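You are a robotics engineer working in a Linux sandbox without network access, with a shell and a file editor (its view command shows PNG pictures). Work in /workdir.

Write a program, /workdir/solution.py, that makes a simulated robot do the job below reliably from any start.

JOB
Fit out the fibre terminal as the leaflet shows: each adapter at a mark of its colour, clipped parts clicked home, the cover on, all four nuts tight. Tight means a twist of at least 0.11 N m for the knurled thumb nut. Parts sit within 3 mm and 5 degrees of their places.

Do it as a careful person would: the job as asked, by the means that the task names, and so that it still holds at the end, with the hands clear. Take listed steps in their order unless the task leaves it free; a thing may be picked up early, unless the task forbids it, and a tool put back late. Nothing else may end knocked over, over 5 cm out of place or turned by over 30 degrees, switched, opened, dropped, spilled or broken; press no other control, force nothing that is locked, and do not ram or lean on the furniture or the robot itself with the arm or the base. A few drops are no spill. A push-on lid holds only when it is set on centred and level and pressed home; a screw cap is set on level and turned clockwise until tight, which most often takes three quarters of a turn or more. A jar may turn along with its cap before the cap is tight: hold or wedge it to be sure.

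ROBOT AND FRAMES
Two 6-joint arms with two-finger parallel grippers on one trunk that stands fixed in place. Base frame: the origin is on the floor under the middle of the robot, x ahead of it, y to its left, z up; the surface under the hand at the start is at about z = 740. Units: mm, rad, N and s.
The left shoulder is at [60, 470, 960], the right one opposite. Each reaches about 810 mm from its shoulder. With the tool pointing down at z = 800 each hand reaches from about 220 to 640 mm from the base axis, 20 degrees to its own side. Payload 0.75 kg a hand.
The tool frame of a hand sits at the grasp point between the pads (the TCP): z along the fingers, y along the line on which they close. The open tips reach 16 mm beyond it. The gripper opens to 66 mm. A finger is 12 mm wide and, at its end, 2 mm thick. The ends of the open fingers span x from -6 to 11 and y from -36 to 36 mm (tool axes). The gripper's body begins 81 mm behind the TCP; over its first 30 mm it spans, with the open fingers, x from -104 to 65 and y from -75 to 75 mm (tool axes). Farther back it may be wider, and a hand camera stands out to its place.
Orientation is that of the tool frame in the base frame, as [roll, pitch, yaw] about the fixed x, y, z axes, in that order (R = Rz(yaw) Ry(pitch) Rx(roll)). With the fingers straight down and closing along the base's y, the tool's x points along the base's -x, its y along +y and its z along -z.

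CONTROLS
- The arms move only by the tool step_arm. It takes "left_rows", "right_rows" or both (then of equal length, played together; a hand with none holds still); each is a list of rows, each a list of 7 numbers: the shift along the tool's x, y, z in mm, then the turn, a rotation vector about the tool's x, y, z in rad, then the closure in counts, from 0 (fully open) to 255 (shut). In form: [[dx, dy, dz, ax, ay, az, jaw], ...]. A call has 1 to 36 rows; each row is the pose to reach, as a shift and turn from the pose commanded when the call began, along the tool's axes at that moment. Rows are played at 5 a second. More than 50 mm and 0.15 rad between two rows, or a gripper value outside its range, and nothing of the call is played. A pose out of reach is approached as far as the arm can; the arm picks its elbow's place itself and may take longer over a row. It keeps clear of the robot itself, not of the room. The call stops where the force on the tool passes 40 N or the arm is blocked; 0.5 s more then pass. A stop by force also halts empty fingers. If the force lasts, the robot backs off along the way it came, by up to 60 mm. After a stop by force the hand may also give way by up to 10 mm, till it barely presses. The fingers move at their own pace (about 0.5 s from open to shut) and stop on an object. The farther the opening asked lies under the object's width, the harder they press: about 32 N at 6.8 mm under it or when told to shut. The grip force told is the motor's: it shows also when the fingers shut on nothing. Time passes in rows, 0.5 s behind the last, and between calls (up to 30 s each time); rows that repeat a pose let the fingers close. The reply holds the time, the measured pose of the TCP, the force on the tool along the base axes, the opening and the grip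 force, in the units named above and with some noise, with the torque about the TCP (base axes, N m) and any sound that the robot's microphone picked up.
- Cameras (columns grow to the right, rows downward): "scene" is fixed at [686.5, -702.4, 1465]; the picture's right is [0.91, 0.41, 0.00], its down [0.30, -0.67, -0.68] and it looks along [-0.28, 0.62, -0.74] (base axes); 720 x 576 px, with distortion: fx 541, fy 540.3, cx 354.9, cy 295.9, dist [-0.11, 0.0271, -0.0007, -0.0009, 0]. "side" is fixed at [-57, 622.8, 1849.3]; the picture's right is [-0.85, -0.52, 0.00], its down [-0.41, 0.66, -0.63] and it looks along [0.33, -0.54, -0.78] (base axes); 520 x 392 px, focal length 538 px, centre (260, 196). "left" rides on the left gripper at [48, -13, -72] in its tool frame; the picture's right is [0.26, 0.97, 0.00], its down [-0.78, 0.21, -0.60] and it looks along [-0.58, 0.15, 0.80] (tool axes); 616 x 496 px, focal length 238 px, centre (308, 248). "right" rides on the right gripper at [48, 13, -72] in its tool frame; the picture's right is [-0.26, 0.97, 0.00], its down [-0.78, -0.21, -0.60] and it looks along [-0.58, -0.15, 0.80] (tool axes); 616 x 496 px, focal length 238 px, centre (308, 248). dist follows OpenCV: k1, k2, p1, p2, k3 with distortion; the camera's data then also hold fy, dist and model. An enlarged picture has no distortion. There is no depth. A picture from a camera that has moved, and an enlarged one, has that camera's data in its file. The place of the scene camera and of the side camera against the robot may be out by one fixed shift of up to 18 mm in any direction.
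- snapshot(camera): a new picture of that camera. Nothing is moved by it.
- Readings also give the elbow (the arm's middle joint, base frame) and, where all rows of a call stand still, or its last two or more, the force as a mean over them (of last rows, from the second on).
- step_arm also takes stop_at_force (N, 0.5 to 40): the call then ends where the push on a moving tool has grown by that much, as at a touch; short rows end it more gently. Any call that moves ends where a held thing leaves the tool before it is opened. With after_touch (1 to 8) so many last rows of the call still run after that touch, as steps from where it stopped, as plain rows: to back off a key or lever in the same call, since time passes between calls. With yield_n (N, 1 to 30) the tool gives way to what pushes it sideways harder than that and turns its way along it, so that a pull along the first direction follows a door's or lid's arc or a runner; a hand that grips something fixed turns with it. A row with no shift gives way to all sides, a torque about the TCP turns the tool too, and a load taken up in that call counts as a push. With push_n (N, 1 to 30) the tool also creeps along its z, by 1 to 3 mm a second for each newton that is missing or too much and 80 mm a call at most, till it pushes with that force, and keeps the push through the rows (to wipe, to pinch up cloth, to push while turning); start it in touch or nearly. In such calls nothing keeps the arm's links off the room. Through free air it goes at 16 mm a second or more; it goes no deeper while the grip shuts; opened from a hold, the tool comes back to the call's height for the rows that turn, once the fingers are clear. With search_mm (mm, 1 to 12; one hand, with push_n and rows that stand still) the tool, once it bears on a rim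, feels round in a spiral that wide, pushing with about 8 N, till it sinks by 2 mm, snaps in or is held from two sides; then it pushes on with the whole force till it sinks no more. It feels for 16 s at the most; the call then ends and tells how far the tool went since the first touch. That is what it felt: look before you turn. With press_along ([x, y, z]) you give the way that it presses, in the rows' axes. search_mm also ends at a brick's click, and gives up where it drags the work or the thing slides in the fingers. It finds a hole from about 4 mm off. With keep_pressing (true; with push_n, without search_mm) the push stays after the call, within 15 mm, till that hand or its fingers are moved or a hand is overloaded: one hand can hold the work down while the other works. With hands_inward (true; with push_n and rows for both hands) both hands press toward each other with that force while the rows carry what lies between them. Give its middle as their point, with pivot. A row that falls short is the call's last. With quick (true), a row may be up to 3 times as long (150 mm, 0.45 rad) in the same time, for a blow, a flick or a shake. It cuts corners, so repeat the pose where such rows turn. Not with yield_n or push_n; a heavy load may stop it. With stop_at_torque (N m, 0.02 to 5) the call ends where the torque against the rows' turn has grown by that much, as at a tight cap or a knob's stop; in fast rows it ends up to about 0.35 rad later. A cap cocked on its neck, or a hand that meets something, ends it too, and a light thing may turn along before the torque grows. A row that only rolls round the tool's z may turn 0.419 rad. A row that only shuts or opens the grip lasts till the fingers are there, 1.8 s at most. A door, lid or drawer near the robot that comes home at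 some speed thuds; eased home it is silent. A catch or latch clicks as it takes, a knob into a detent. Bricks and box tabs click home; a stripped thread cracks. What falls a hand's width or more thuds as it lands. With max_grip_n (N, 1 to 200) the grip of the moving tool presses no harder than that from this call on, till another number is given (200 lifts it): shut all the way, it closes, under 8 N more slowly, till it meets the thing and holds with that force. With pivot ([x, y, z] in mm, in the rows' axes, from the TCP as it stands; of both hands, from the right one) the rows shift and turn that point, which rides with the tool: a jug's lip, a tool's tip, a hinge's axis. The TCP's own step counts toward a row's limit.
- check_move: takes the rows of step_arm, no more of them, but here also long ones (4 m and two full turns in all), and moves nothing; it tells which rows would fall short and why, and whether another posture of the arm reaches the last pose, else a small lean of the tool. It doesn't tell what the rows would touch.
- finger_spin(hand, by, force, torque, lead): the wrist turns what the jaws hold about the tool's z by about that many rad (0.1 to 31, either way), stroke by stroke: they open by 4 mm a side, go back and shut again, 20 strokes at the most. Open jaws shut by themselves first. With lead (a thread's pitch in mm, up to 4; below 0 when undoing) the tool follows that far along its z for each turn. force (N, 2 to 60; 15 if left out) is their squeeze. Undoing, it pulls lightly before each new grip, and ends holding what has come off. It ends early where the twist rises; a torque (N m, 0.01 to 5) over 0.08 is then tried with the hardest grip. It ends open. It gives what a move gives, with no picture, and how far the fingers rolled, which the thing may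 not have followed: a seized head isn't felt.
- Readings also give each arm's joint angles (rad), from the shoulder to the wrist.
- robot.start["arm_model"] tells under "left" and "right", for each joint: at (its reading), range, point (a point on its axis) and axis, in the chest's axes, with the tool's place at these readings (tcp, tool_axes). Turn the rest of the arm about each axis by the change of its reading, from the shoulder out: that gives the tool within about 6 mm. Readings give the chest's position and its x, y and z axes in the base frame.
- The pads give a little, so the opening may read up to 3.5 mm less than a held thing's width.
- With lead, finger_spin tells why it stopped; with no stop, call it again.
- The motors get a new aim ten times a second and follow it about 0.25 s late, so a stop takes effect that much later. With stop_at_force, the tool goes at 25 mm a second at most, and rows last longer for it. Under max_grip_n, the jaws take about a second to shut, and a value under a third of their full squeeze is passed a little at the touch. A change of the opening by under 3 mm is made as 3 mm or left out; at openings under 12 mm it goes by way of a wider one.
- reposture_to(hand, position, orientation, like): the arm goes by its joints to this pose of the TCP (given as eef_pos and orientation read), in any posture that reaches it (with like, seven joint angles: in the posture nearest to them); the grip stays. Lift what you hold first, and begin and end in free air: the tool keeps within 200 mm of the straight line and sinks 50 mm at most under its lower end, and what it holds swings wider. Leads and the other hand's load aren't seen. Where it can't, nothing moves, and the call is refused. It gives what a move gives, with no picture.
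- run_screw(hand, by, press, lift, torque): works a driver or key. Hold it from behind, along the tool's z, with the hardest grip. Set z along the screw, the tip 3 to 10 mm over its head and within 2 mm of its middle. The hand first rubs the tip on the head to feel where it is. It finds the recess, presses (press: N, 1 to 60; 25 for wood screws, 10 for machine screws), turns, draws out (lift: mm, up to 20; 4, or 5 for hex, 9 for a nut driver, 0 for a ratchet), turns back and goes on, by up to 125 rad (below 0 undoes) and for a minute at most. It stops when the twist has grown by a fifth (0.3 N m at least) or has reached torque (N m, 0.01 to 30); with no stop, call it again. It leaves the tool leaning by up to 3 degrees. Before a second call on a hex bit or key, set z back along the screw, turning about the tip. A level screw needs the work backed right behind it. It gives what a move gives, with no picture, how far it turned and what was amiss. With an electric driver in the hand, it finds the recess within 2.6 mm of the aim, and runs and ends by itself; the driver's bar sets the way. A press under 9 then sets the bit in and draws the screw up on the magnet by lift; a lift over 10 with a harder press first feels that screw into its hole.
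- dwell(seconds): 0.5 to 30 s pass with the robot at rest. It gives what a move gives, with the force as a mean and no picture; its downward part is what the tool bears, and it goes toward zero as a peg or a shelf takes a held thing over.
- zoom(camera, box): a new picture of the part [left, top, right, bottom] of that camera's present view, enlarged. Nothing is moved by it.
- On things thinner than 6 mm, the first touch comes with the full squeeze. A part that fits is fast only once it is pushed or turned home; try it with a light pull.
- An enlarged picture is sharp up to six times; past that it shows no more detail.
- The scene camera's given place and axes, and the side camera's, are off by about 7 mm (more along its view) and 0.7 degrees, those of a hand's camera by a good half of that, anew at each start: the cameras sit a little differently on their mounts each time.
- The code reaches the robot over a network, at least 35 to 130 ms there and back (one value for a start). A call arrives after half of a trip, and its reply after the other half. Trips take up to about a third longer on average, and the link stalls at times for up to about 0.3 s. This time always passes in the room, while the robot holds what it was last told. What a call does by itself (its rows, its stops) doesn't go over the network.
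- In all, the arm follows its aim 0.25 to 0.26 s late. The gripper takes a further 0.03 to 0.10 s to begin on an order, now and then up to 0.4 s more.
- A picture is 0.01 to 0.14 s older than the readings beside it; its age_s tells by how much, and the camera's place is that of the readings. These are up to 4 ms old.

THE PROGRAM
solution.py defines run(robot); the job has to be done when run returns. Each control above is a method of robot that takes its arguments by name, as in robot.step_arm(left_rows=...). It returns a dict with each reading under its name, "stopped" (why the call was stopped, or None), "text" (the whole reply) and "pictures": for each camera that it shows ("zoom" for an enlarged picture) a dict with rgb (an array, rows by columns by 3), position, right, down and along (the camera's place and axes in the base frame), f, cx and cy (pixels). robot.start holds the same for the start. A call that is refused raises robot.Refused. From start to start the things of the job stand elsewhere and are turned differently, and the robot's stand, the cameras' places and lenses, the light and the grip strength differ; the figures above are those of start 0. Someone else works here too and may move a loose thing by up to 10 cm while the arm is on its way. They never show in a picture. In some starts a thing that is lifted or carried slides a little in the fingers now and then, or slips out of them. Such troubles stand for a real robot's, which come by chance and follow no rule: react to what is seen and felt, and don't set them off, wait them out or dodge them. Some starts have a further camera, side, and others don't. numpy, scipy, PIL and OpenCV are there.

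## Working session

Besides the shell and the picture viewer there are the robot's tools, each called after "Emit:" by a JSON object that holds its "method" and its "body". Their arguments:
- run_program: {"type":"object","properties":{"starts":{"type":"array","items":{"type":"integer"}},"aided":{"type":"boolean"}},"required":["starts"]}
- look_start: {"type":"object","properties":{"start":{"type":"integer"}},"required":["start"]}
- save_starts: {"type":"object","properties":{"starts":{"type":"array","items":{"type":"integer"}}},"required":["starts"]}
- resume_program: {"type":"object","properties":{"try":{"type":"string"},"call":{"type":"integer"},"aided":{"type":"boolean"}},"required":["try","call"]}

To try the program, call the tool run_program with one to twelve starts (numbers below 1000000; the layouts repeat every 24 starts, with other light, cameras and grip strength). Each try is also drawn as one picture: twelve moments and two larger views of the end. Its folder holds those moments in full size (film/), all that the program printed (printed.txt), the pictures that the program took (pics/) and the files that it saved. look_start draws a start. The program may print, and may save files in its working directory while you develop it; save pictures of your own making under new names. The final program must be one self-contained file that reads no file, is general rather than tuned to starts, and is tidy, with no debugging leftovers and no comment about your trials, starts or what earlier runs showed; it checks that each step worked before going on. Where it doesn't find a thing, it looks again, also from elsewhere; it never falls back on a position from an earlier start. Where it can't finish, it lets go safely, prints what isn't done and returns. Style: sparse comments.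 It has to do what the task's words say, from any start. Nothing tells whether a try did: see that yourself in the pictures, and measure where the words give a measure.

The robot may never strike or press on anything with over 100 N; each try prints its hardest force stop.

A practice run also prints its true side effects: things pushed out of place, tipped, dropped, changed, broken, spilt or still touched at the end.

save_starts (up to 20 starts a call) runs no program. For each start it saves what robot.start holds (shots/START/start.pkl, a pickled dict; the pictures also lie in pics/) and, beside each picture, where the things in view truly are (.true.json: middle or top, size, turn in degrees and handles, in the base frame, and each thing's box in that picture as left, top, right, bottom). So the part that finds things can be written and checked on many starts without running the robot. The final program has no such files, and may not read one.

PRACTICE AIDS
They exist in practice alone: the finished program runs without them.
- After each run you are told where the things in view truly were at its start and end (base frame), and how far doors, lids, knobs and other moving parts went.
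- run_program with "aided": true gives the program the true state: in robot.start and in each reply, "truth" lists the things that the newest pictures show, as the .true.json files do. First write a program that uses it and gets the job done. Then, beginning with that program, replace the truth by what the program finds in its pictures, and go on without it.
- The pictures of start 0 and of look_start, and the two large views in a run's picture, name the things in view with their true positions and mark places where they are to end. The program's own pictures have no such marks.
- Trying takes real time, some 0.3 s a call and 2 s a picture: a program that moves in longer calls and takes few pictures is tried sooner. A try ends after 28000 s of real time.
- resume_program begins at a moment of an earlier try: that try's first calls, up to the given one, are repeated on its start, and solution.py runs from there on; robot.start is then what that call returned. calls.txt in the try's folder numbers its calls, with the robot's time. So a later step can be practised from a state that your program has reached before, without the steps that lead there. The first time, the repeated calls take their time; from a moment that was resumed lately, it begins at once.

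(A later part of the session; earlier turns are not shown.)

```bash
cd /workdir; cat src/n_job.py
```

```text
# ---------------------------------------------------------------- the job

class Job(Fitter):
    def planner(self, part):
        return Planner(self.arms, lambda T: self.relief(part, [] if T is None else [Part(part.kind, T)]), part.kind)

    def carry(self, part, move):
        if not self.pick(move.arm, part, move.grip):
            return False
        if shell_distance(part.middle[None], self.W[None, :2, 3], heading(self.W[:, :1])).max() <= 0:
            move.arm.slide(shifted(move.arm.tool, Z * 20), 5)
            self.sight_shell(move.arm)  # a wedged part would take it along
        self.set_down(move.arm, move.release)
        part.T, part.perched = levelled(part.kind, move.T), False
        return True

    def shove(self, part):
        """Drags a part that no grip gets round a little way, and has it looked for again."""
        own, without = Relief(self.ground, self.usable, [part]), self.relief(part)
        moves = filter(None, (dragging(arm, part, own, without, self.usable) for arm in self.arms))
        move = min(moves, key=lambda move: move.cost, default=None)
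        if move and self.reach(move.arm, part, move.grip) is not None:
            arm, way = move.arm, (move.release - move.grip.tools)[:3, 3]
            aim = arm.tool
            for _ in range(3):
                arm.play([self.push(arm, aim, 3)] * 2)
            SAY("shove", way, (arm.tool - aim)[:3, 3], arm.force)
            arm.play([self.push(arm, aim, 3, way * s) for s in np.linspace(0, 1, 10)])
            SAY("shoved", (arm.tool - aim)[:3, 3], arm.force)
            arm.slide(shifted(arm.tool, Z * 30), 10)
            part.T, self.shell.lost = move.T, part.perched
        elif part.perched:
            self.mirages.append(part)
        raise Lost(part, "cannot be taken as it lies")

    def shell_grip(self, goal):
        """An arm and grip with which the shell can be taken here and let go at the goal."""
        options = []
        for arm in self.arms:
            grips = carrying_grips(shell_kind, self.W).feasible(arm, self.relief())
            if len(grips):
                ends = goal @ inv(self.W) @ grips.tools
                cost = grips.cost + strain(arm, ends) + 9 * (np.abs(arm.chain.ik(ends) - arm.chain.ik(grips.tools))[:, 5] > 2.5)
                cost[Relief(self.ground, self.usable, []).clearance(ends, grips.opening) < 3] = np.inf
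                options.append((cost.min(), arm, grips[cost.argmin()]))
        cost, arm, grip = min(options, key=lambda option: option[0], default=(np.inf, None, None))
        return (arm, grip) if cost < 6 else None

    def clearing(self, part, goal):
        """The best move that takes a part out of the shell's way."""
        def in_the_way(spots):
            return swept_distance(spots, self.W, goal[None, :2, 3], yaws)[0] < 16 + part.kind.radius

        yaws = np.array([heading(self.W[:, 0]) + wrap(heading(goal[:, 0]) - heading(self.W[:, 0]))])
        around, without = self.relief(), self.relief(part, [Part(shell_kind, goal)])
        moves = [move for arm in self.arms
                 for move in carries(arm, part.kind, part.T, around, without, near_shoulders(self.arms, in_the_way))]
        return min(moves, key=lambda move: move.cost, default=None)

    def place_shell(self):
        """Draws the shell to where every site is within reach, after clearing its way."""
        sites = [site for site in self.sites if not site.done]
        self.rescue()
        places = shell_places(self.arms, self.W, sites, self.loose, self.usable)[:60]
        for limit, (goal, blockers) in product((1.1, 1.3, 3), places):
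            if not all(fitters(self.arms, site, goal, (limit,)) for site in sites):
                continue
            if np.allclose(goal[:2], self.W[:2], atol=0.5):
                return
            found = self.shell_grip(goal)
            if found and all(self.clearing(part, goal) for part in blockers):
                break
        else:
            raise Trouble("there is no place for the shell within reach")
        SAY("shell goal", goal[:2, 3], np.degrees(heading(goal[:, 0])), [part.kind.name for part in blockers])
        for part in blockers:
            moves = (self.clearing(part, goal) for _ in range(3))
            if not any(move and self.carry(part, move) for move in moves):
                raise Trouble("the shell's way cannot be cleared")
        arm, grip = found
        if not self.pick(arm, self.shell, grip):
            raise Trouble("the shell stands a little differently")
        start, turn = self.W, wrap(heading(goal[:, 0]) - heading(self.W[:, 0]))
        count = int(max(norm((goal - start)[:2, 3]) / 9, abs(turn) / 0.06)) + 2
        way = [shifted(start, (goal - start)[:3, 3] * s + Z * 3) @ turned(Z, turn * s) for s in np.linspace(0, 1, count)]
        arm.glide([arm.chain.ik(W @ inv(self.grasp)) for W in way + way[-1:] + [shifted(way[-1], -Z * 3.5)]])
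        self.shell.T = levelled(shell_kind, arm.tool @ self.grasp)
        self.let_go(arm, rise=70)
        self.sight_shell(arm)

    def rescue(self):
        """Lays what has fallen on other things back on the table, unless it has fallen into its place."""
        site = next(site for site in self.sites if not site.done)
        for part in [part for part in self.loose if part.perched]:
            kind, place = part.kind, Part(site.kind, self.W @ site.at)
            off, R = part.middle - place.middle, place.T[:3, :3].T @ part.T[:3, :3]
            if (kind is site.kind and not kind.clicks and not site.filled and norm(off[:2]) < 2.5
                    and off[2] < (site.entry + 1 if kind is nut else 2.5) and R[2, 2] > 0.99
                    and (kind.round or abs(R[0, 0]) > 0.99)):
                site.filled = True
                self.loose.remove(part)
                continue
            options = (self.planner(part).moves(part.T, self.arms, tip) for tip in (False, False, False, True))
            if self.setbacks in (5, 8) or not any(moves and self.carry(part, moves[0]) for moves in options):
                self.shove(part)

    def fetch(self, site):
        """Takes a part for the site, after setting it upright and within reach if need be; returns the arm."""
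        takers = fitters(self.arms, site, self.W)
        for _ in range(20):
            parts = sorted((part for part in self.loose if part.kind is site.kind),
                           key=lambda part: norm(part.middle - self.W[:3, 3]))
            if not parts:
                raise Trouble("no " + site.kind.name + " is to be seen")
            routes = ((part, self.planner(part).route(part.T, takers, depth)) for depth in range(5) for part in parts)
            part, route = next((pair for pair in routes if pair[1] is not None), (parts[0], None))
            if route is None:
                self.shove(part)
            if route:
                SAY("carry", part.kind.name, len(route), np.degrees(route[0].grip.tilt), route[0].T[:2, 3])
                self.carry(part, route[0])
            else:
                arm, grip = self.planner(part).take(part.T, takers) or (None, None)
                if arm and self.pick(arm, part, grip):
                    return arm
        raise Trouble("the " + site.kind.name + " could not be set upright within reach")

    def insert(self, site):
        """Brings a part into its site and lets go of it there."""
        kind, arm = site.kind, self.fetch(site)
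        part, snaps = self.held, arm.snaps
        for attempt in range(3):
            home, aim = self.enter(arm, site)
            if kind is nut:
                site.turn, site.tight = 0.0, False
                arm.play([arm.command(arm.q)])
                self.spin(arm, site, STROKE - arm.q[5])
                self.held, site.filled = None, True
                return self.loose.remove(part)
            if arm.snaps == snaps:
                self.press(arm, site, home, aim)
            self.check_hold(arm)
            if arm.snaps > snaps or (not kind.clicks and arm.tool[2, 3] < home[2, 3] + 3):
                self.let_go(arm)
                self.loose.remove(part)
                site.filled = True
                return
            aside, height = abs(gap(home, arm.tool)[1]), arm.tool[2, 3] - home[2, 3]
            arm.slide(shifted(home, Z * (site.entry + 10)), 4)
            if kind.alike and kind.clicks and aside < 1.7 + 0.5 * attempt and height < (4 if attempt else 0.5):
                part.T = kind.upended(part.T)
                raise Trouble("the " + kind.name + " does not click, so it is upside down")
        raise Trouble("the " + kind.name + " does not go home")

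    def install(self, site):
        if not site.filled and not any(part.kind is site.kind for part in self.loose):
            self.search(Part(site.kind, self.W @ site.at))
        self.rescue()
        if not site.filled:
            ahead = [other for other in self.sites if not other.done] if site.kind in (deck, cover) else [site]
            if not all(fitters(self.arms, other, self.W) for other in ahead):
                self.place_shell()
            self.insert(site)
        elif site.kind is nut and not site.tight:
            self.confirm(site)
        if site.kind is nut and not site.tight:
            self.tighten(site)
        if not site.kind.clicks:
            self.confirm(site)
        elif not site.done:
            site.done = True
            self.sight_shell(self.hand)
        site.done = True

    def recover(self):
        """Frees the hand and brings what is known of the bench up to date."""
        arm, part = self.hand, self.held
        near, bumped = arm.tool[:3, 3], arm.stop and "left the tool" not in arm.stop
        if part is self.shell or (part is not None and self.dropped(arm)):
            part.T, part.lost = arm.tool @ self.grasp, True
            if part is self.shell:
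                part.T = levelled(shell_kind, part.T)
            self.let_go(arm)
        elif part is not None:
            self.set_down(arm, shifted(self.taken_at, Z * 0.7))
        if self.shell.lost or bumped or self.setbacks in (4, 8):
            arm.stay(3, jaw=OPEN)
            _, view, fit = self.find_shell(self.arms, [self.W])
            self.shell.T, self.shell.lost = view.camera @ fit.T, False
        if self.setbacks in (3, 6):
            self.recheck(near)
        for part in [part for part in self.loose if part.lost]:
            self.loose.remove(part)
            self.search(part)

    def persist(self, step, *arguments, tries=12):
        """Runs a step, and after each trouble puts things in order and runs it again."""
        for self.setbacks in range(tries):
            try:
                if self.setbacks and self.sites:
                    self.recover()
                return step(*arguments)
            except (Trouble, self.robot.Refused) as error:
                trouble = str(error)
                print("Trying again:", trouble)
                SAY("  at call", self.robot.n)
        raise Trouble(trouble)

    def prepare(self):
        self.sites = leaflet_steps(self.get_bearings())
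        self.survey()

    def work(self):
        self.persist(self.prepare, tries=2)
        self.persist(self.place_shell)
        for site in self.sites:
            MARK_STEP(self, site)
            self.persist(self.install, site)

    def finish(self):
        """Puts back whatever is still held and takes both hands away."""
        if self.held is not None:
            self.persist(self.recover, tries=2)
        for arm in self.arms:
            self.persist(self.park, arm, tries=2)


def run(robot):
    job = Job(robot)
    for stage in (job.work, job.finish):
        try:
            stage()
        except Trouble as trouble:
            print("Stopped:", trouble)
    left = [site.kind.name for site in job.sites if not site.done]
    print("Not done: " + (", ".join(left) or "any step") if left or not job.sites else "The terminal is fitted out.")
```

```bash
cd /workdir; cat src/a_geom.py src/b_shape.py src/c_models.py src/d_fit.py
```

```text
"""Fits out the fibre terminal in the leaflet's order, guided by edge models of its parts in the hand cameras."""
from itertools import product

import cv2
import numpy as np
from scipy.spatial.transform import Rotation

cv2.setNumThreads(1)

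PI = np.pi
X, Y, Z = np.eye(3)
norm = np.linalg.norm
inv = np.linalg.inv
rad = np.radians
CHANCE = np.random.default_rng(0)


def rot(v):
    return cv2.Rodrigues(np.asarray(v, float))[0]


def rotvec(R):
    return Rotation.from_matrix(R).as_rotvec()


def pose(p=(0, 0, 0), R=None):
    T = np.eye(4)
    T[:3, 3] = p
    if R is not None:
        T[:3, :3] = R
    return T


def poses(p, R):
    T = np.zeros(np.broadcast_shapes(p.shape[:-1], R.shape[:-2]) + (4, 4))
    T[..., :3, :3], T[..., :3, 3], T[..., 3, 3] = R, p, 1
    return T


def flat(x, y, z=0.0, yaw=0.0):
    return pose((x, y, z), rot(Z * yaw))


def turned(axis, angle):
    return pose(R=rot(np.asarray(axis) * angle))


def apply(T, P):
    return np.asarray(P, float) @ T[:3, :3].T + T[:3, 3]


def nudge(T, d):
    """T shifted and turned by the six numbers d, along its own axes."""
    return T @ pose(d[:3], rot(d[3:]))


def gap(A, B):
    """The six numbers that nudge A into B."""
    D = inv(A) @ B
    return np.r_[D[:3, 3], rotvec(D[:3, :3])]


def shifted(T, d):
    return pose(T[:3, 3] + d, T[:3, :3])


def wrap(a, period=2 * PI):
    return (a + period / 2) % period - period / 2


def heading(v):
    return np.arctan2(v[1], v[0])


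def unit(v):
    v = np.asarray(v, float)
    return v / np.maximum(norm(v, axis=-1, keepdims=True), 1e-9)


def angle_between(a, b):
    return float(np.arccos(np.clip(unit(a) @ unit(b), -1, 1)))


# ---------------------------------------------------------------- shapes

WHITE, MAT, BLUE, GREEN, YELLOW, RED, ORANGE, BLACK, SLATE, STEEL, HOLE, GLASS, FINGER, MARK, UNKNOWN = range(15)
ALBEDO = np.array([(205, 200, 185), (125, 125, 125), (55, 90, 165), (55, 130, 65), (215, 180, 45), (165, 50, 45),
                   (215, 110, 50), (42, 42, 44), (68, 68, 70), (140, 140, 140), (16, 16, 16), (125, 135, 138),
                   (25, 25, 25), (60, 110, 115), (150, 150, 145)], np.float32)
HUES = (BLUE, GREEN, YELLOW, RED, ORANGE)
VIVID, VAGUE = np.isin(np.arange(15), HUES), np.isin(np.arange(15), (STEEL, GLASS))


class Shape:
    """Boxes (x0, x1, y0, y1, z0, z1, material) and upright cylinders (x, y, radius, z0, z1, material)."""

    def __init__(self, boxes=(), cyls=()):
        b = np.array(boxes, float).reshape(-1, 7)
        self.lo, self.hi = np.minimum(b[:, 0:6:2], b[:, 1:6:2]), np.maximum(b[:, 0:6:2], b[:, 1:6:2])
        self.cyl = np.array(cyls, float).reshape(-1, 6)
        self.material = np.r_[b[:, 6], self.cyl[:, 5]].astype(int)
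        c = self.cyl
        lo = np.vstack([self.lo, np.c_[c[:, :2] - c[:, 2:3], c[:, 3]]]).min(0)
        hi = np.vstack([self.hi, np.c_[c[:, :2] + c[:, 2:3], c[:, 4]]]).max(0)
        self.centre, self.size = (lo + hi) / 2, hi - lo
        self.corners = np.array([[x, y, z] for x in (lo[0], hi[0]) for y in (lo[1], hi[1]) for z in (lo[2], hi[2])])

    def cast(self, eye, rays):
        """Where rays from the eye first hit: ray parameter, surface normal and material."""
        n = len(rays)
        rows = np.arange(n)
        rays = np.where(np.abs(rays) < 1e-7, 1e-7, rays)
        best, normal, material = np.full(n, np.inf), np.zeros((n, 3)), np.full(n, UNKNOWN)
        if len(self.lo):
            near, far = [], []
            for k in range(3):
                a, b = (self.lo[:, k] - eye[k]) / rays[:, k:k + 1], (self.hi[:, k] - eye[k]) / rays[:, k:k + 1]
                near.append(np.minimum(a, b))
                far.append(np.maximum(a, b))
            t = np.maximum(np.maximum(near[0], near[1]), near[2])
            t[(t > np.minimum(np.minimum(far[0], far[1]), far[2])) | (t < 0)] = np.inf
            i = t.argmin(1)
            best, material = t[rows, i], self.material[i]
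            axis = np.argmax([m[rows, i] for m in near], 0)
            normal[rows, axis] = -np.sign(rays[rows, axis])
        if len(self.cyl):
            c = self.cyl
            o = eye[:2] - c[:, :2]
            a = (rays[:, :2] ** 2).sum(1)[:, None]
            b = rays[:, :2] @ o.T
            disc = b * b - a * ((o * o).sum(1) - c[:, 2] ** 2)
            root = np.sqrt(np.maximum(disc, 0))
            z0, z1 = (c[:, 3] - eye[2]) / rays[:, 2:], (c[:, 4] - eye[2]) / rays[:, 2:]
            side, cap = (-b - root) / a, np.minimum(z0, z1)
            t = np.maximum(side, cap)
            t[(disc < 0) | (t > np.minimum((-b + root) / a, np.maximum(z0, z1))) | (t < 0)] = np.inf
            i = t.argmin(1)
            hit = t[rows, i] < best
            i, r = i[hit], rows[hit]
            best[hit], material[hit] = t[r, i], self.material[len(self.lo) + i]
            radial = np.c_[(o[i] + rays[hit, :2] * best[hit, None]) / c[i, 2:3], np.zeros(len(i))]
            normal[hit] = np.where((cap[r, i] > side[r, i])[:, None], -np.sign(rays[hit, 2:]) * Z, radial)
        return best, normal, np.where(np.isfinite(best), material, UNKNOWN)

    def outline(self, eye, spacing):
        """Points on the edges that face the eye, their tangents, and the solid that each lies on."""
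        points, tangents, owner = [], [], []

        def along(length):
            count = int(round(length / spacing))
            return (np.arange(count) + 0.5) / max(count, 1)

        for i, (lo, hi) in enumerate(zip(self.lo, self.hi)):
            for k in range(3):
                s = along(hi[k] - lo[k]) if hi[k] - lo[k] > 0.9 else ()
                a, b = (k + 1) % 3, (k + 2) % 3
                for pa, seen_a in ((lo[a], eye[a] < lo[a]), (hi[a], eye[a] > hi[a])):
                    for pb, seen_b in ((lo[b], eye[b] < lo[b]), (hi[b], eye[b] > hi[b])):
                        decal = (hi[a] - lo[a] < 0.1 and not seen_a) or (hi[b] - lo[b] < 0.1 and not seen_b)
                        if len(s) and (seen_a or seen_b) and not decal:
                            p = np.empty((len(s), 3))
                            p[:, k], p[:, a], p[:, b] = lo[k] + s * (hi[k] - lo[k]), pa, pb
                            points.append(p)
                            tangents.append(np.tile(np.eye(3)[k], (len(s), 1)))
                            owner += [i] * len(s)
        for i, (x, y, r, z0, z1, _) in enumerate(self.cyl, len(self.lo)):
            a = along(2 * PI * r) * 2 * PI
            for z in (z0, z1) if z1 - z0 > 0.1 else (z1 if eye[2] > z1 else z0,):
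                points.append(np.c_[x + r * np.cos(a), y + r * np.sin(a), np.full(len(a), z)])
                tangents.append(np.c_[-np.sin(a), np.cos(a), np.zeros(len(a))])
                owner += [i] * len(a)
            away = np.hypot(eye[0] - x, eye[1] - y)
            s = along(z1 - z0)
            for side in (-1, 1) if away > 1.5 * r and z1 - z0 > 0.9 else ():
                a = np.arctan2(eye[1] - y, eye[0] - x) + side * np.arccos(r / away)
                points.append(np.c_[np.full(len(s), x + r * np.cos(a)), np.full(len(s), y + r * np.sin(a)),
                                    z0 + s * (z1 - z0)])
                tangents.append(np.tile(Z, (len(s), 1)))
                owner += [i] * len(s)
        return np.vstack(points), np.vstack(tangents), np.array(owner, int)


def cast_all(things, eye, rays):
    best, normal, material = np.full(len(rays), np.inf), np.zeros((len(rays), 3)), np.full(len(rays), UNKNOWN)
    dirs = unit(rays)
    for shape, T in things:
        to = apply(T, shape.centre) - eye
        near = np.flatnonzero(to @ to - (dirs @ to) ** 2 < shape.size @ shape.size / 4 + 1)
        if len(near):
            t, n, m = shape.cast(apply(inv(T), eye), rays[near] @ T[:3, :3])
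            hit = t < best[near]
            i = near[hit]
            best[i], normal[i], material[i] = t[hit], n[hit] @ T[:3, :3].T, m[hit]
    return best, normal, material


# ---------------------------------------------------------------- the terminal's parts, origins in the middle of their feet

SLOTS = [29 * (k - 2.5) for k in range(6)]
NOTCHES, POSTS, PINS = (-72, -42), (-70, -26), (1, 87)
CLAMP_STUDS, COVER_STUDS = (-83, -31), (-111, 111)
MARK_Y = -53.5


def both(rows, axis=0):
    """Boxes together with their mirror images."""
    return rows + [r[:2 * axis] + (-r[2 * axis], -r[2 * axis + 1]) + r[2 * axis + 2:] for r in rows]


def painted(rows, material):
    return [r + (material,) for r in rows]


def shell_shape():
    boxes = both([(97, 100, -68, 68, 0, 22), (100, 111, -7.5, 7.5, 0, 20)])
    boxes += [(-100, 100, -68, 68, 0, 4), (-100, 100, 65, 68, 0, 7.1), (-100, 100, -68, -59, 0, 11.3),
              (-100, -79.85, 65, 68, 0, 22), (-64.15, -49.85, 65, 68, 0, 22), (-34.15, 100, 65, 68, 0, 22),
              (-91, -23, 31, 45, 0, 12), (14.8, 77.2, -38.2, -36.15, 0, 9.8), (14.8, 77.2, -21.85, -19.8, 0, 9.8),
              (14.8, 16.85, -38.2, -19.8, 0, 9.8), (75.15, 77.2, -38.2, -19.8, 0, 9.8)]
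    for a, b in zip([None] + SLOTS, SLOTS + [None]):
        for half, y0, y1, top in ((6.85, -68, -65.85, 22), (6.85, -61.15, -59, 22), (10.75, -65.85, -61.15, 19)):
            boxes.append((-100 if a is None else a + half, 100 if b is None else b - half, y0, y1, 0, top))
    marks = [(x - 6, x + 6, MARK_Y - 4, MARK_Y + 4, 4, 4.05, MARK) for x in SLOTS]
    white = ([(x, 0, 7.5, 0, 35) for x in COVER_STUDS] + [(x, -10, 5, 0, 15.5) for x in POSTS]
             + [(x, -10, 3.35, 18.25, 18.3) for x in POSTS] + [(x, 20, 6, 0, 15.65) for x in PINS]
             + [(x, 20, 2.45, 15.65, 25.65) for x in PINS])
    steel = [(x, 0, 2.5, 35, 47.3) for x in COVER_STUDS] + [(x, 38, 2.5, 12, 25.9) for x in CLAMP_STUDS]
    return Shape(painted(boxes, WHITE) + marks, painted(white, WHITE) + painted(steel, STEEL))


def adapter_shape(colour, rounding):
    """Rounded edges make it look thinner than it is."""
    ports = both(both([(0.75, 5.45, 12.5, 13.65, 2.45, 7.6, WHITE)]), 1)
    return Shape([(-x, x, -y, y, rounding, 10 - rounding, colour) for x, y in ((6.4, 13.4), (10.4, 1.45))] + ports)


def deck_shape():
    frame = both([(2.85, 35.15, 12.15, 14.15, 0, 8.4), (5.7, 32.3, 11.3, 12.2, 0, 3.9)], 1)
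    frame += [(x, x + 2, -14.15, 14.15, 0, 8.4) for x in (2.85, 33.15)]
    boxes = [(-49.9, 49.9, -26.9, 26.9, 0, 3.6)] + both([(-49.9, 49.9, 24, 26.9, 0, 10.45)], 1) + both(frame)
    return Shape(painted(boxes, SLATE), [(x, 0, 2.85, 3.6, 3.65, STEEL) for x in (-43, 43)])


def cover_shape(handle_colour):
    handle = [(-32, 32, -8, 8, 18, 31.6), (-30.5, 30.5, -6.5, 6.5, 33.3, 33.35)]
    return Shape(painted(handle, handle_colour) + both([(99.1, 120, -9, 9, 12.7, 18, WHITE)]),
                 [(x, 0, 3.1, 18, 18.05, HOLE) for x in COVER_STUDS])


HERE = np.eye(4)
SHELL, DECK, COVER, SHADED_COVER = shell_shape(), deck_shape(), cover_shape(WHITE), cover_shape(STEEL)
SPOOL = Shape(cyls=[(0, 0, 19.4, 14.4, 16.8, YELLOW), (0, 0, 15.65, 0, 14.4, YELLOW), (0, 0, 5.2, 16.8, 16.85, HOLE)])
NUT = Shape(cyls=[(0, 0, 9.13, 3.8, 13.7, BLACK), (0, 0, 6.2, 0, 3.8, BLACK), (0, 0, 2.8, 13.7, 13.75, HOLE)])
CLAMP = Shape([(-33.8, 33.8, -6.85, 6.85, 0, 7.6, RED)], [(x, 0, 3.05, 7.6, 7.65, HOLE) for x in (-26, 26)])
GROMMET = Shape(painted(both([(-10.45, 10.45, 2.5, 5.45, 0, 15)], 1) + [(-7.3, 7.3, -2.5, 2.5, 1.2, 15)], BLACK))
HOLDER = Shape(painted([(-13, 13, -11, 11, 0, 10.6)]
                       + [(-13, 13, y - 0.8, y + 0.8, 10.6, 14.7) for y in np.arange(-3, 4) * 3.4], ORANGE))
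SPLITTER = Shape([(-27.3, 27.3, -5.35, 5.35, 0.3, 14.4, STEEL)] + both([(24, 28, -6, 6, 1, 13.6, SLATE)]))


# ---------------------------------------------------------------- edge fitting

class View:
    """A picture with its lens; points are given in the camera's frame."""

    def __init__(self, picture):
        self.rgb = np.ascontiguousarray(picture["rgb"][..., :3])
        self.f = float(picture["f"])
        self.c = np.array([picture["cx"], picture["cy"]], float) - 0.5
        self.size = np.array(self.rgb.shape[1::-1])
        self.log = cv2.GaussianBlur(np.log(self.rgb.astype(np.float32) + 12), (0, 0), 0.8)
        self.blind = np.zeros(self.rgb.shape[:2], bool)
        self.slopes = {}

    def slope(self, blur):
        """The gradients of the picture blurred by about so many pixels."""
        blur = 1.15 ** round(np.log(blur) / np.log(1.15))
        if blur not in self.slopes:
            soft = cv2.GaussianBlur(self.log, (0, 0), blur)
            self.slopes[blur] = [cv2.Sobel(soft, cv2.CV_32F, *k, scale=blur / 4) * ~self.blind[..., None]
                                 for k in ((1, 0), (0, 1))]
        return self.slopes[blur]

    def project(self, P):
        return P[..., :2] / np.maximum(P[..., 2:], 1.0) * self.f + self.c

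    def rays(self, uv):
        uv = np.asarray(uv, float)
        return np.concatenate([(uv - self.c) / self.f, np.ones(uv.shape[:-1] + (1,))], -1)

    def shows(self, uv, margin=2):
        inside = ((uv >= margin) & (uv < self.size - 1 - margin)).all(-1)
        i = np.clip(np.round(uv), 0, self.size - 1).astype(int)
        return inside & ~self.blind[i[..., 1], i[..., 0]]

    def sample(self, uv):
        return cv2.remap(self.log, uv.astype(np.float32), None, cv2.INTER_LINEAR, borderMode=cv2.BORDER_REPLICATE)


class Edges:
    """The edges of some things (shape, pose) that a view should show when their common frame stands at T.

    Other things hide them or lie behind them; floor is the table's pose in that frame."""

    def __init__(self, view, things, T, others=(), floor=None, up=Z, pixels=5.0):
        self.view = view
        eye, R = inv(T)[:3, 3], T[:3, :3]
        P, D, owner = [], [], []
        for k, (shape, at) in enumerate(things):
            depth = max(apply(T @ at, shape.centre)[2], 90)
            p, d, o = shape.outline(apply(inv(at), eye), max(pixels * depth / view.f, 0.35))
            P.append(apply(at, p))
            D.append(d @ at[:3, :3].T)
            owner.append(o + 1000 * k)
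        P, D, owner = np.vstack(P), np.vstack(D), np.concatenate(owner)
        C = apply(T, P)
        uv = view.project(C)
        along = (view.project(apply(T, P + 0.1 * D)) - uv) * C[:, 2:] / view.f / 0.1
        keep = (C[:, 2] > 20) & view.shows(uv) & (norm(along, axis=1) > 0.3)
        every = list(things) + list(others)
        keep[keep] = (1 - cast_all(every, eye, P[keep] - eye)[0]) * C[keep, 2] < 0.4
        P, D, C, uv, owner, along = P[keep], D[keep], C[keep], uv[keep], owner[keep], unit(along[keep])
        normal = np.c_[-along[:, 1], along[:, 0]]
        step = np.maximum(0.3 * view.f / C[:, 2:], 0.9)
        sides = []
        for sign in (-1, 1):
            rays = view.rays(uv + sign * step * normal) @ R
            t, n, m = cast_all(every, eye, rays)
            if floor is not None:
                on = ~np.isfinite(t)
                t[on] = (floor[:3, 3] - eye) @ floor[:3, 2] / (rays[on] @ floor[:3, 2])
                n[on], m[on] = floor[:3, 2], MAT
            sides.append((np.minimum(t, 1e4), n, m, np.log(ALBEDO[m] * (0.72 + 0.28 * (n @ up))[:, None] + 12)))
        (t0, n0, m0, c0), (t1, n1, m1, c1) = sides
        folded, stepped = (n0 * n1).sum(1) < 0.6, np.abs(t0 - t1) > 2.5 + 3 * step[:, 0] * C[:, 2] / view.f
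        keep = ((m0 != m1) | folded | stepped) & (m0 != FINGER) & (m1 != FINGER)
        change = c1 - c0
        change -= 0.85 * change.mean(1, keepdims=True) * ((m0 != m1) & (VIVID[m0] | VIVID[m1]))[:, None]
        self.sure = ((m0 != m1) & ~VAGUE[m0] & ~VAGUE[m1] & (norm(change, axis=1) > 0.45))[keep]
        self.P, self.D, self.owner, self.change = P[keep], D[keep], owner[keep], change[keep]
        self.weight = np.where(self.sure, 1.0, 0.5)

    def geometry(self, T):
        """Pixels, normals in the picture, and how the pixels move along these with a nudge of T."""
        v, R = self.view, T[:3, :3]
        C = apply(T, self.P)
        uv = v.project(C)
        along = unit(v.project(C + 0.1 * self.D @ R.T) - uv)
        n = np.c_[-along[:, 1], along[:, 0]]
        g = (np.c_[n, -(n * C[:, :2]).sum(1) / C[:, 2]] * v.f / C[:, 2:]) @ R
        return uv, n, np.c_[g, np.cross(self.P, g)], v.f / C[:, 2]

    def strength(self, step):
        """How well steps of colour (points, offsets, 3) agree with the expected ones, 0 to 1."""
        want = np.where(norm(self.change, axis=1, keepdims=True) > 0.05, unit(self.change), 0)
        signed, size = (step * want[:, None]).sum(-1), norm(step, axis=-1)
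        g = np.where(self.sure[:, None], np.maximum(signed, 0), 0.7 * size + 0.3 * signed)
        return g / (g + np.where(self.sure, 0.10, 0.06)[:, None])

    def search(self, T, reach):
        """Candidates for each edge point, as offsets along its normal within reach (mm), with their strengths."""
        uv, n, J, scale = self.geometry(T)
        half = int(np.clip(np.ceil(reach * np.median(scale)), 3, 40))
        offsets = np.arange(-half - 2, half + 3)
        line = uv[:, None] + offsets[None, :, None] * n[:, None]
        across = np.c_[n[:, 1], -n[:, 0]][:, None] * 1.3
        colour = (self.view.sample(line) + self.view.sample(line + across) + self.view.sample(line - across)) / 3
        s = self.strength(colour[:, 2:] - colour[:, :-2])
        mid, before, after = s[:, 1:-1], s[:, :-2], s[:, 2:]
        peak = np.where((mid >= before) & (mid > after) & (mid > 0.2) & self.view.shows(line[:, 2:-2], 1), mid, 0)
        fine = offsets[2:-2] + np.clip(0.5 * (before - after) / np.minimum(before - 2 * mid + after, -1e-6), -0.5, 0.5)
        top = np.argsort(-peak, 1)[:, :4]
        return np.take_along_axis(fine, top, 1), np.take_along_axis(peak, top, 1), J, scale


class Fit:
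    def __init__(self, T, support=0.0, count=0, info=None):
        self.T, self.support, self.count = T, support, count
        self.info = np.zeros((6, 6)) if info is None else info


def spread(shift, turn):
    """The information matrix of a pose that is known to so many mm and degrees."""
    return np.diag(1 / np.r_[np.broadcast_to(shift, 3), rad(np.broadcast_to(turn, 3))] ** 2)


def refine(edges, T, prior, info, reaches=(2.0, 0.8)):
    """Pulls the edges onto the pictures' own, against a prior pose with that information."""
    edges = [e for e in edges if len(e.P) > 3]
    if not edges:
        return Fit(T)
    weight = np.concatenate([e.weight for e in edges])
    share = 1 / (1 + len(weight) / 60)
    for reach in reaches:
        offset, power, J, scale = (np.concatenate(part) for part in zip(*(e.search(T, reach) for e in edges)))
        noise = np.hypot(0.35, 0.1 * scale)
        d, off_prior, rows = np.zeros(6), gap(prior, T), np.arange(len(J))
        for width in np.geomspace(0.6 * reach, 0.2 * reach, 7):
            miss = offset - (J @ d)[:, None]
            belief = power ** 2 * np.exp(-0.5 * (miss / np.maximum(width * scale, 1.5 * noise)[:, None]) ** 2)
            best = belief.argmax(1)
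            w = weight * belief[rows, best] / (belief[rows, best] + 0.15) / noise ** 2 * share
            H = J.T @ (J * w[:, None])
            d = d + np.linalg.solve(H + info, J.T @ (w * miss[rows, best]) - info @ (off_prior + d))
        T = nudge(T, d)
    met = (power * np.exp(-0.5 * ((offset - (J @ d)[:, None]) / (2 * noise[:, None])) ** 2)).max(1)
    fit = Fit(T, float(np.minimum(met / 0.5, 1) @ weight / weight.sum()), len(weight), H)
    fit.met, fit.miss, fit.edges = met, miss[rows, best], edges  #DEV
    return fit


def scan(edges, poses, blur):
    """How well the edges agree with their picture, blurred by so many pixels, at each of many poses."""
    view = edges.view
    pick = np.linspace(0, len(edges.P) - 1, min(len(edges.P), 260)).astype(int)
    P, D = edges.P[pick], edges.D[pick]
    sure, weight, change = edges.sure[pick], edges.weight[pick], edges.change[pick]
    want = np.where(norm(change, axis=1, keepdims=True) > 0.05, unit(change), 0).astype(np.float32)
    gx, gy = view.slope(blur)
    scores = []
    for k in range(0, len(poses), 1500):
        Ts = np.asarray(poses[k:k + 1500], np.float32)
        Rt = Ts[:, :3, :3].transpose(0, 2, 1)
        C = P.astype(np.float32) @ Rt + Ts[:, None, :3, 3]
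        uv = view.project(C).astype(np.float32)
        t = D.astype(np.float32) @ Rt
        t = t[..., :2] - C[..., :2] / C[..., 2:] * t[..., 2:]
        t /= norm(t, axis=-1, keepdims=True) + 1e-6
        step = (cv2.remap(gy, uv, None, cv2.INTER_LINEAR) * t[..., :1]
                - cv2.remap(gx, uv, None, cv2.INTER_LINEAR) * t[..., 1:])
        signed = np.einsum("pnk,nk->pn", step, want)
        g = np.where(sure, np.maximum(signed, 0), 0.7 * np.sqrt(np.einsum("pnk,pnk->pn", step, step)) + 0.3 * signed)
        scores.append((g / (g + np.where(sure, 0.15, 0.08))) @ weight / weight.sum())
    return np.concatenate(scores)


def hunt(edges_at, T, middle, stages, count=1200):
    """Random search round T in stages of spreads (mm, degrees, share of the distance) and blur (mm)."""
    rng = np.random.default_rng(0)
    for shift, turn, depth, blur in stages:
        edges = edges_at(T)
        if len(edges.P) < 8:
            break
        sight = middle - inv(T)[:3, 3]
        for share in (1.0, 0.5):
            R = Rotation.from_rotvec(rng.normal(size=(count, 3)) * rad(turn) * share).as_matrix()
            moves = np.tile(HERE, (count + 1, 1, 1))
            moves[1:, :3, :3] = R
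            moves[1:, :3, 3] = middle - R @ middle + share * (rng.normal(size=(count, 3)) * shift
                                                             + rng.normal(size=(count, 1)) * depth * sight)
            T = (T @ moves)[scan(edges, T @ moves, max(blur * edges.view.f / norm(sight), 0.8)).argmax()]
    return T
```

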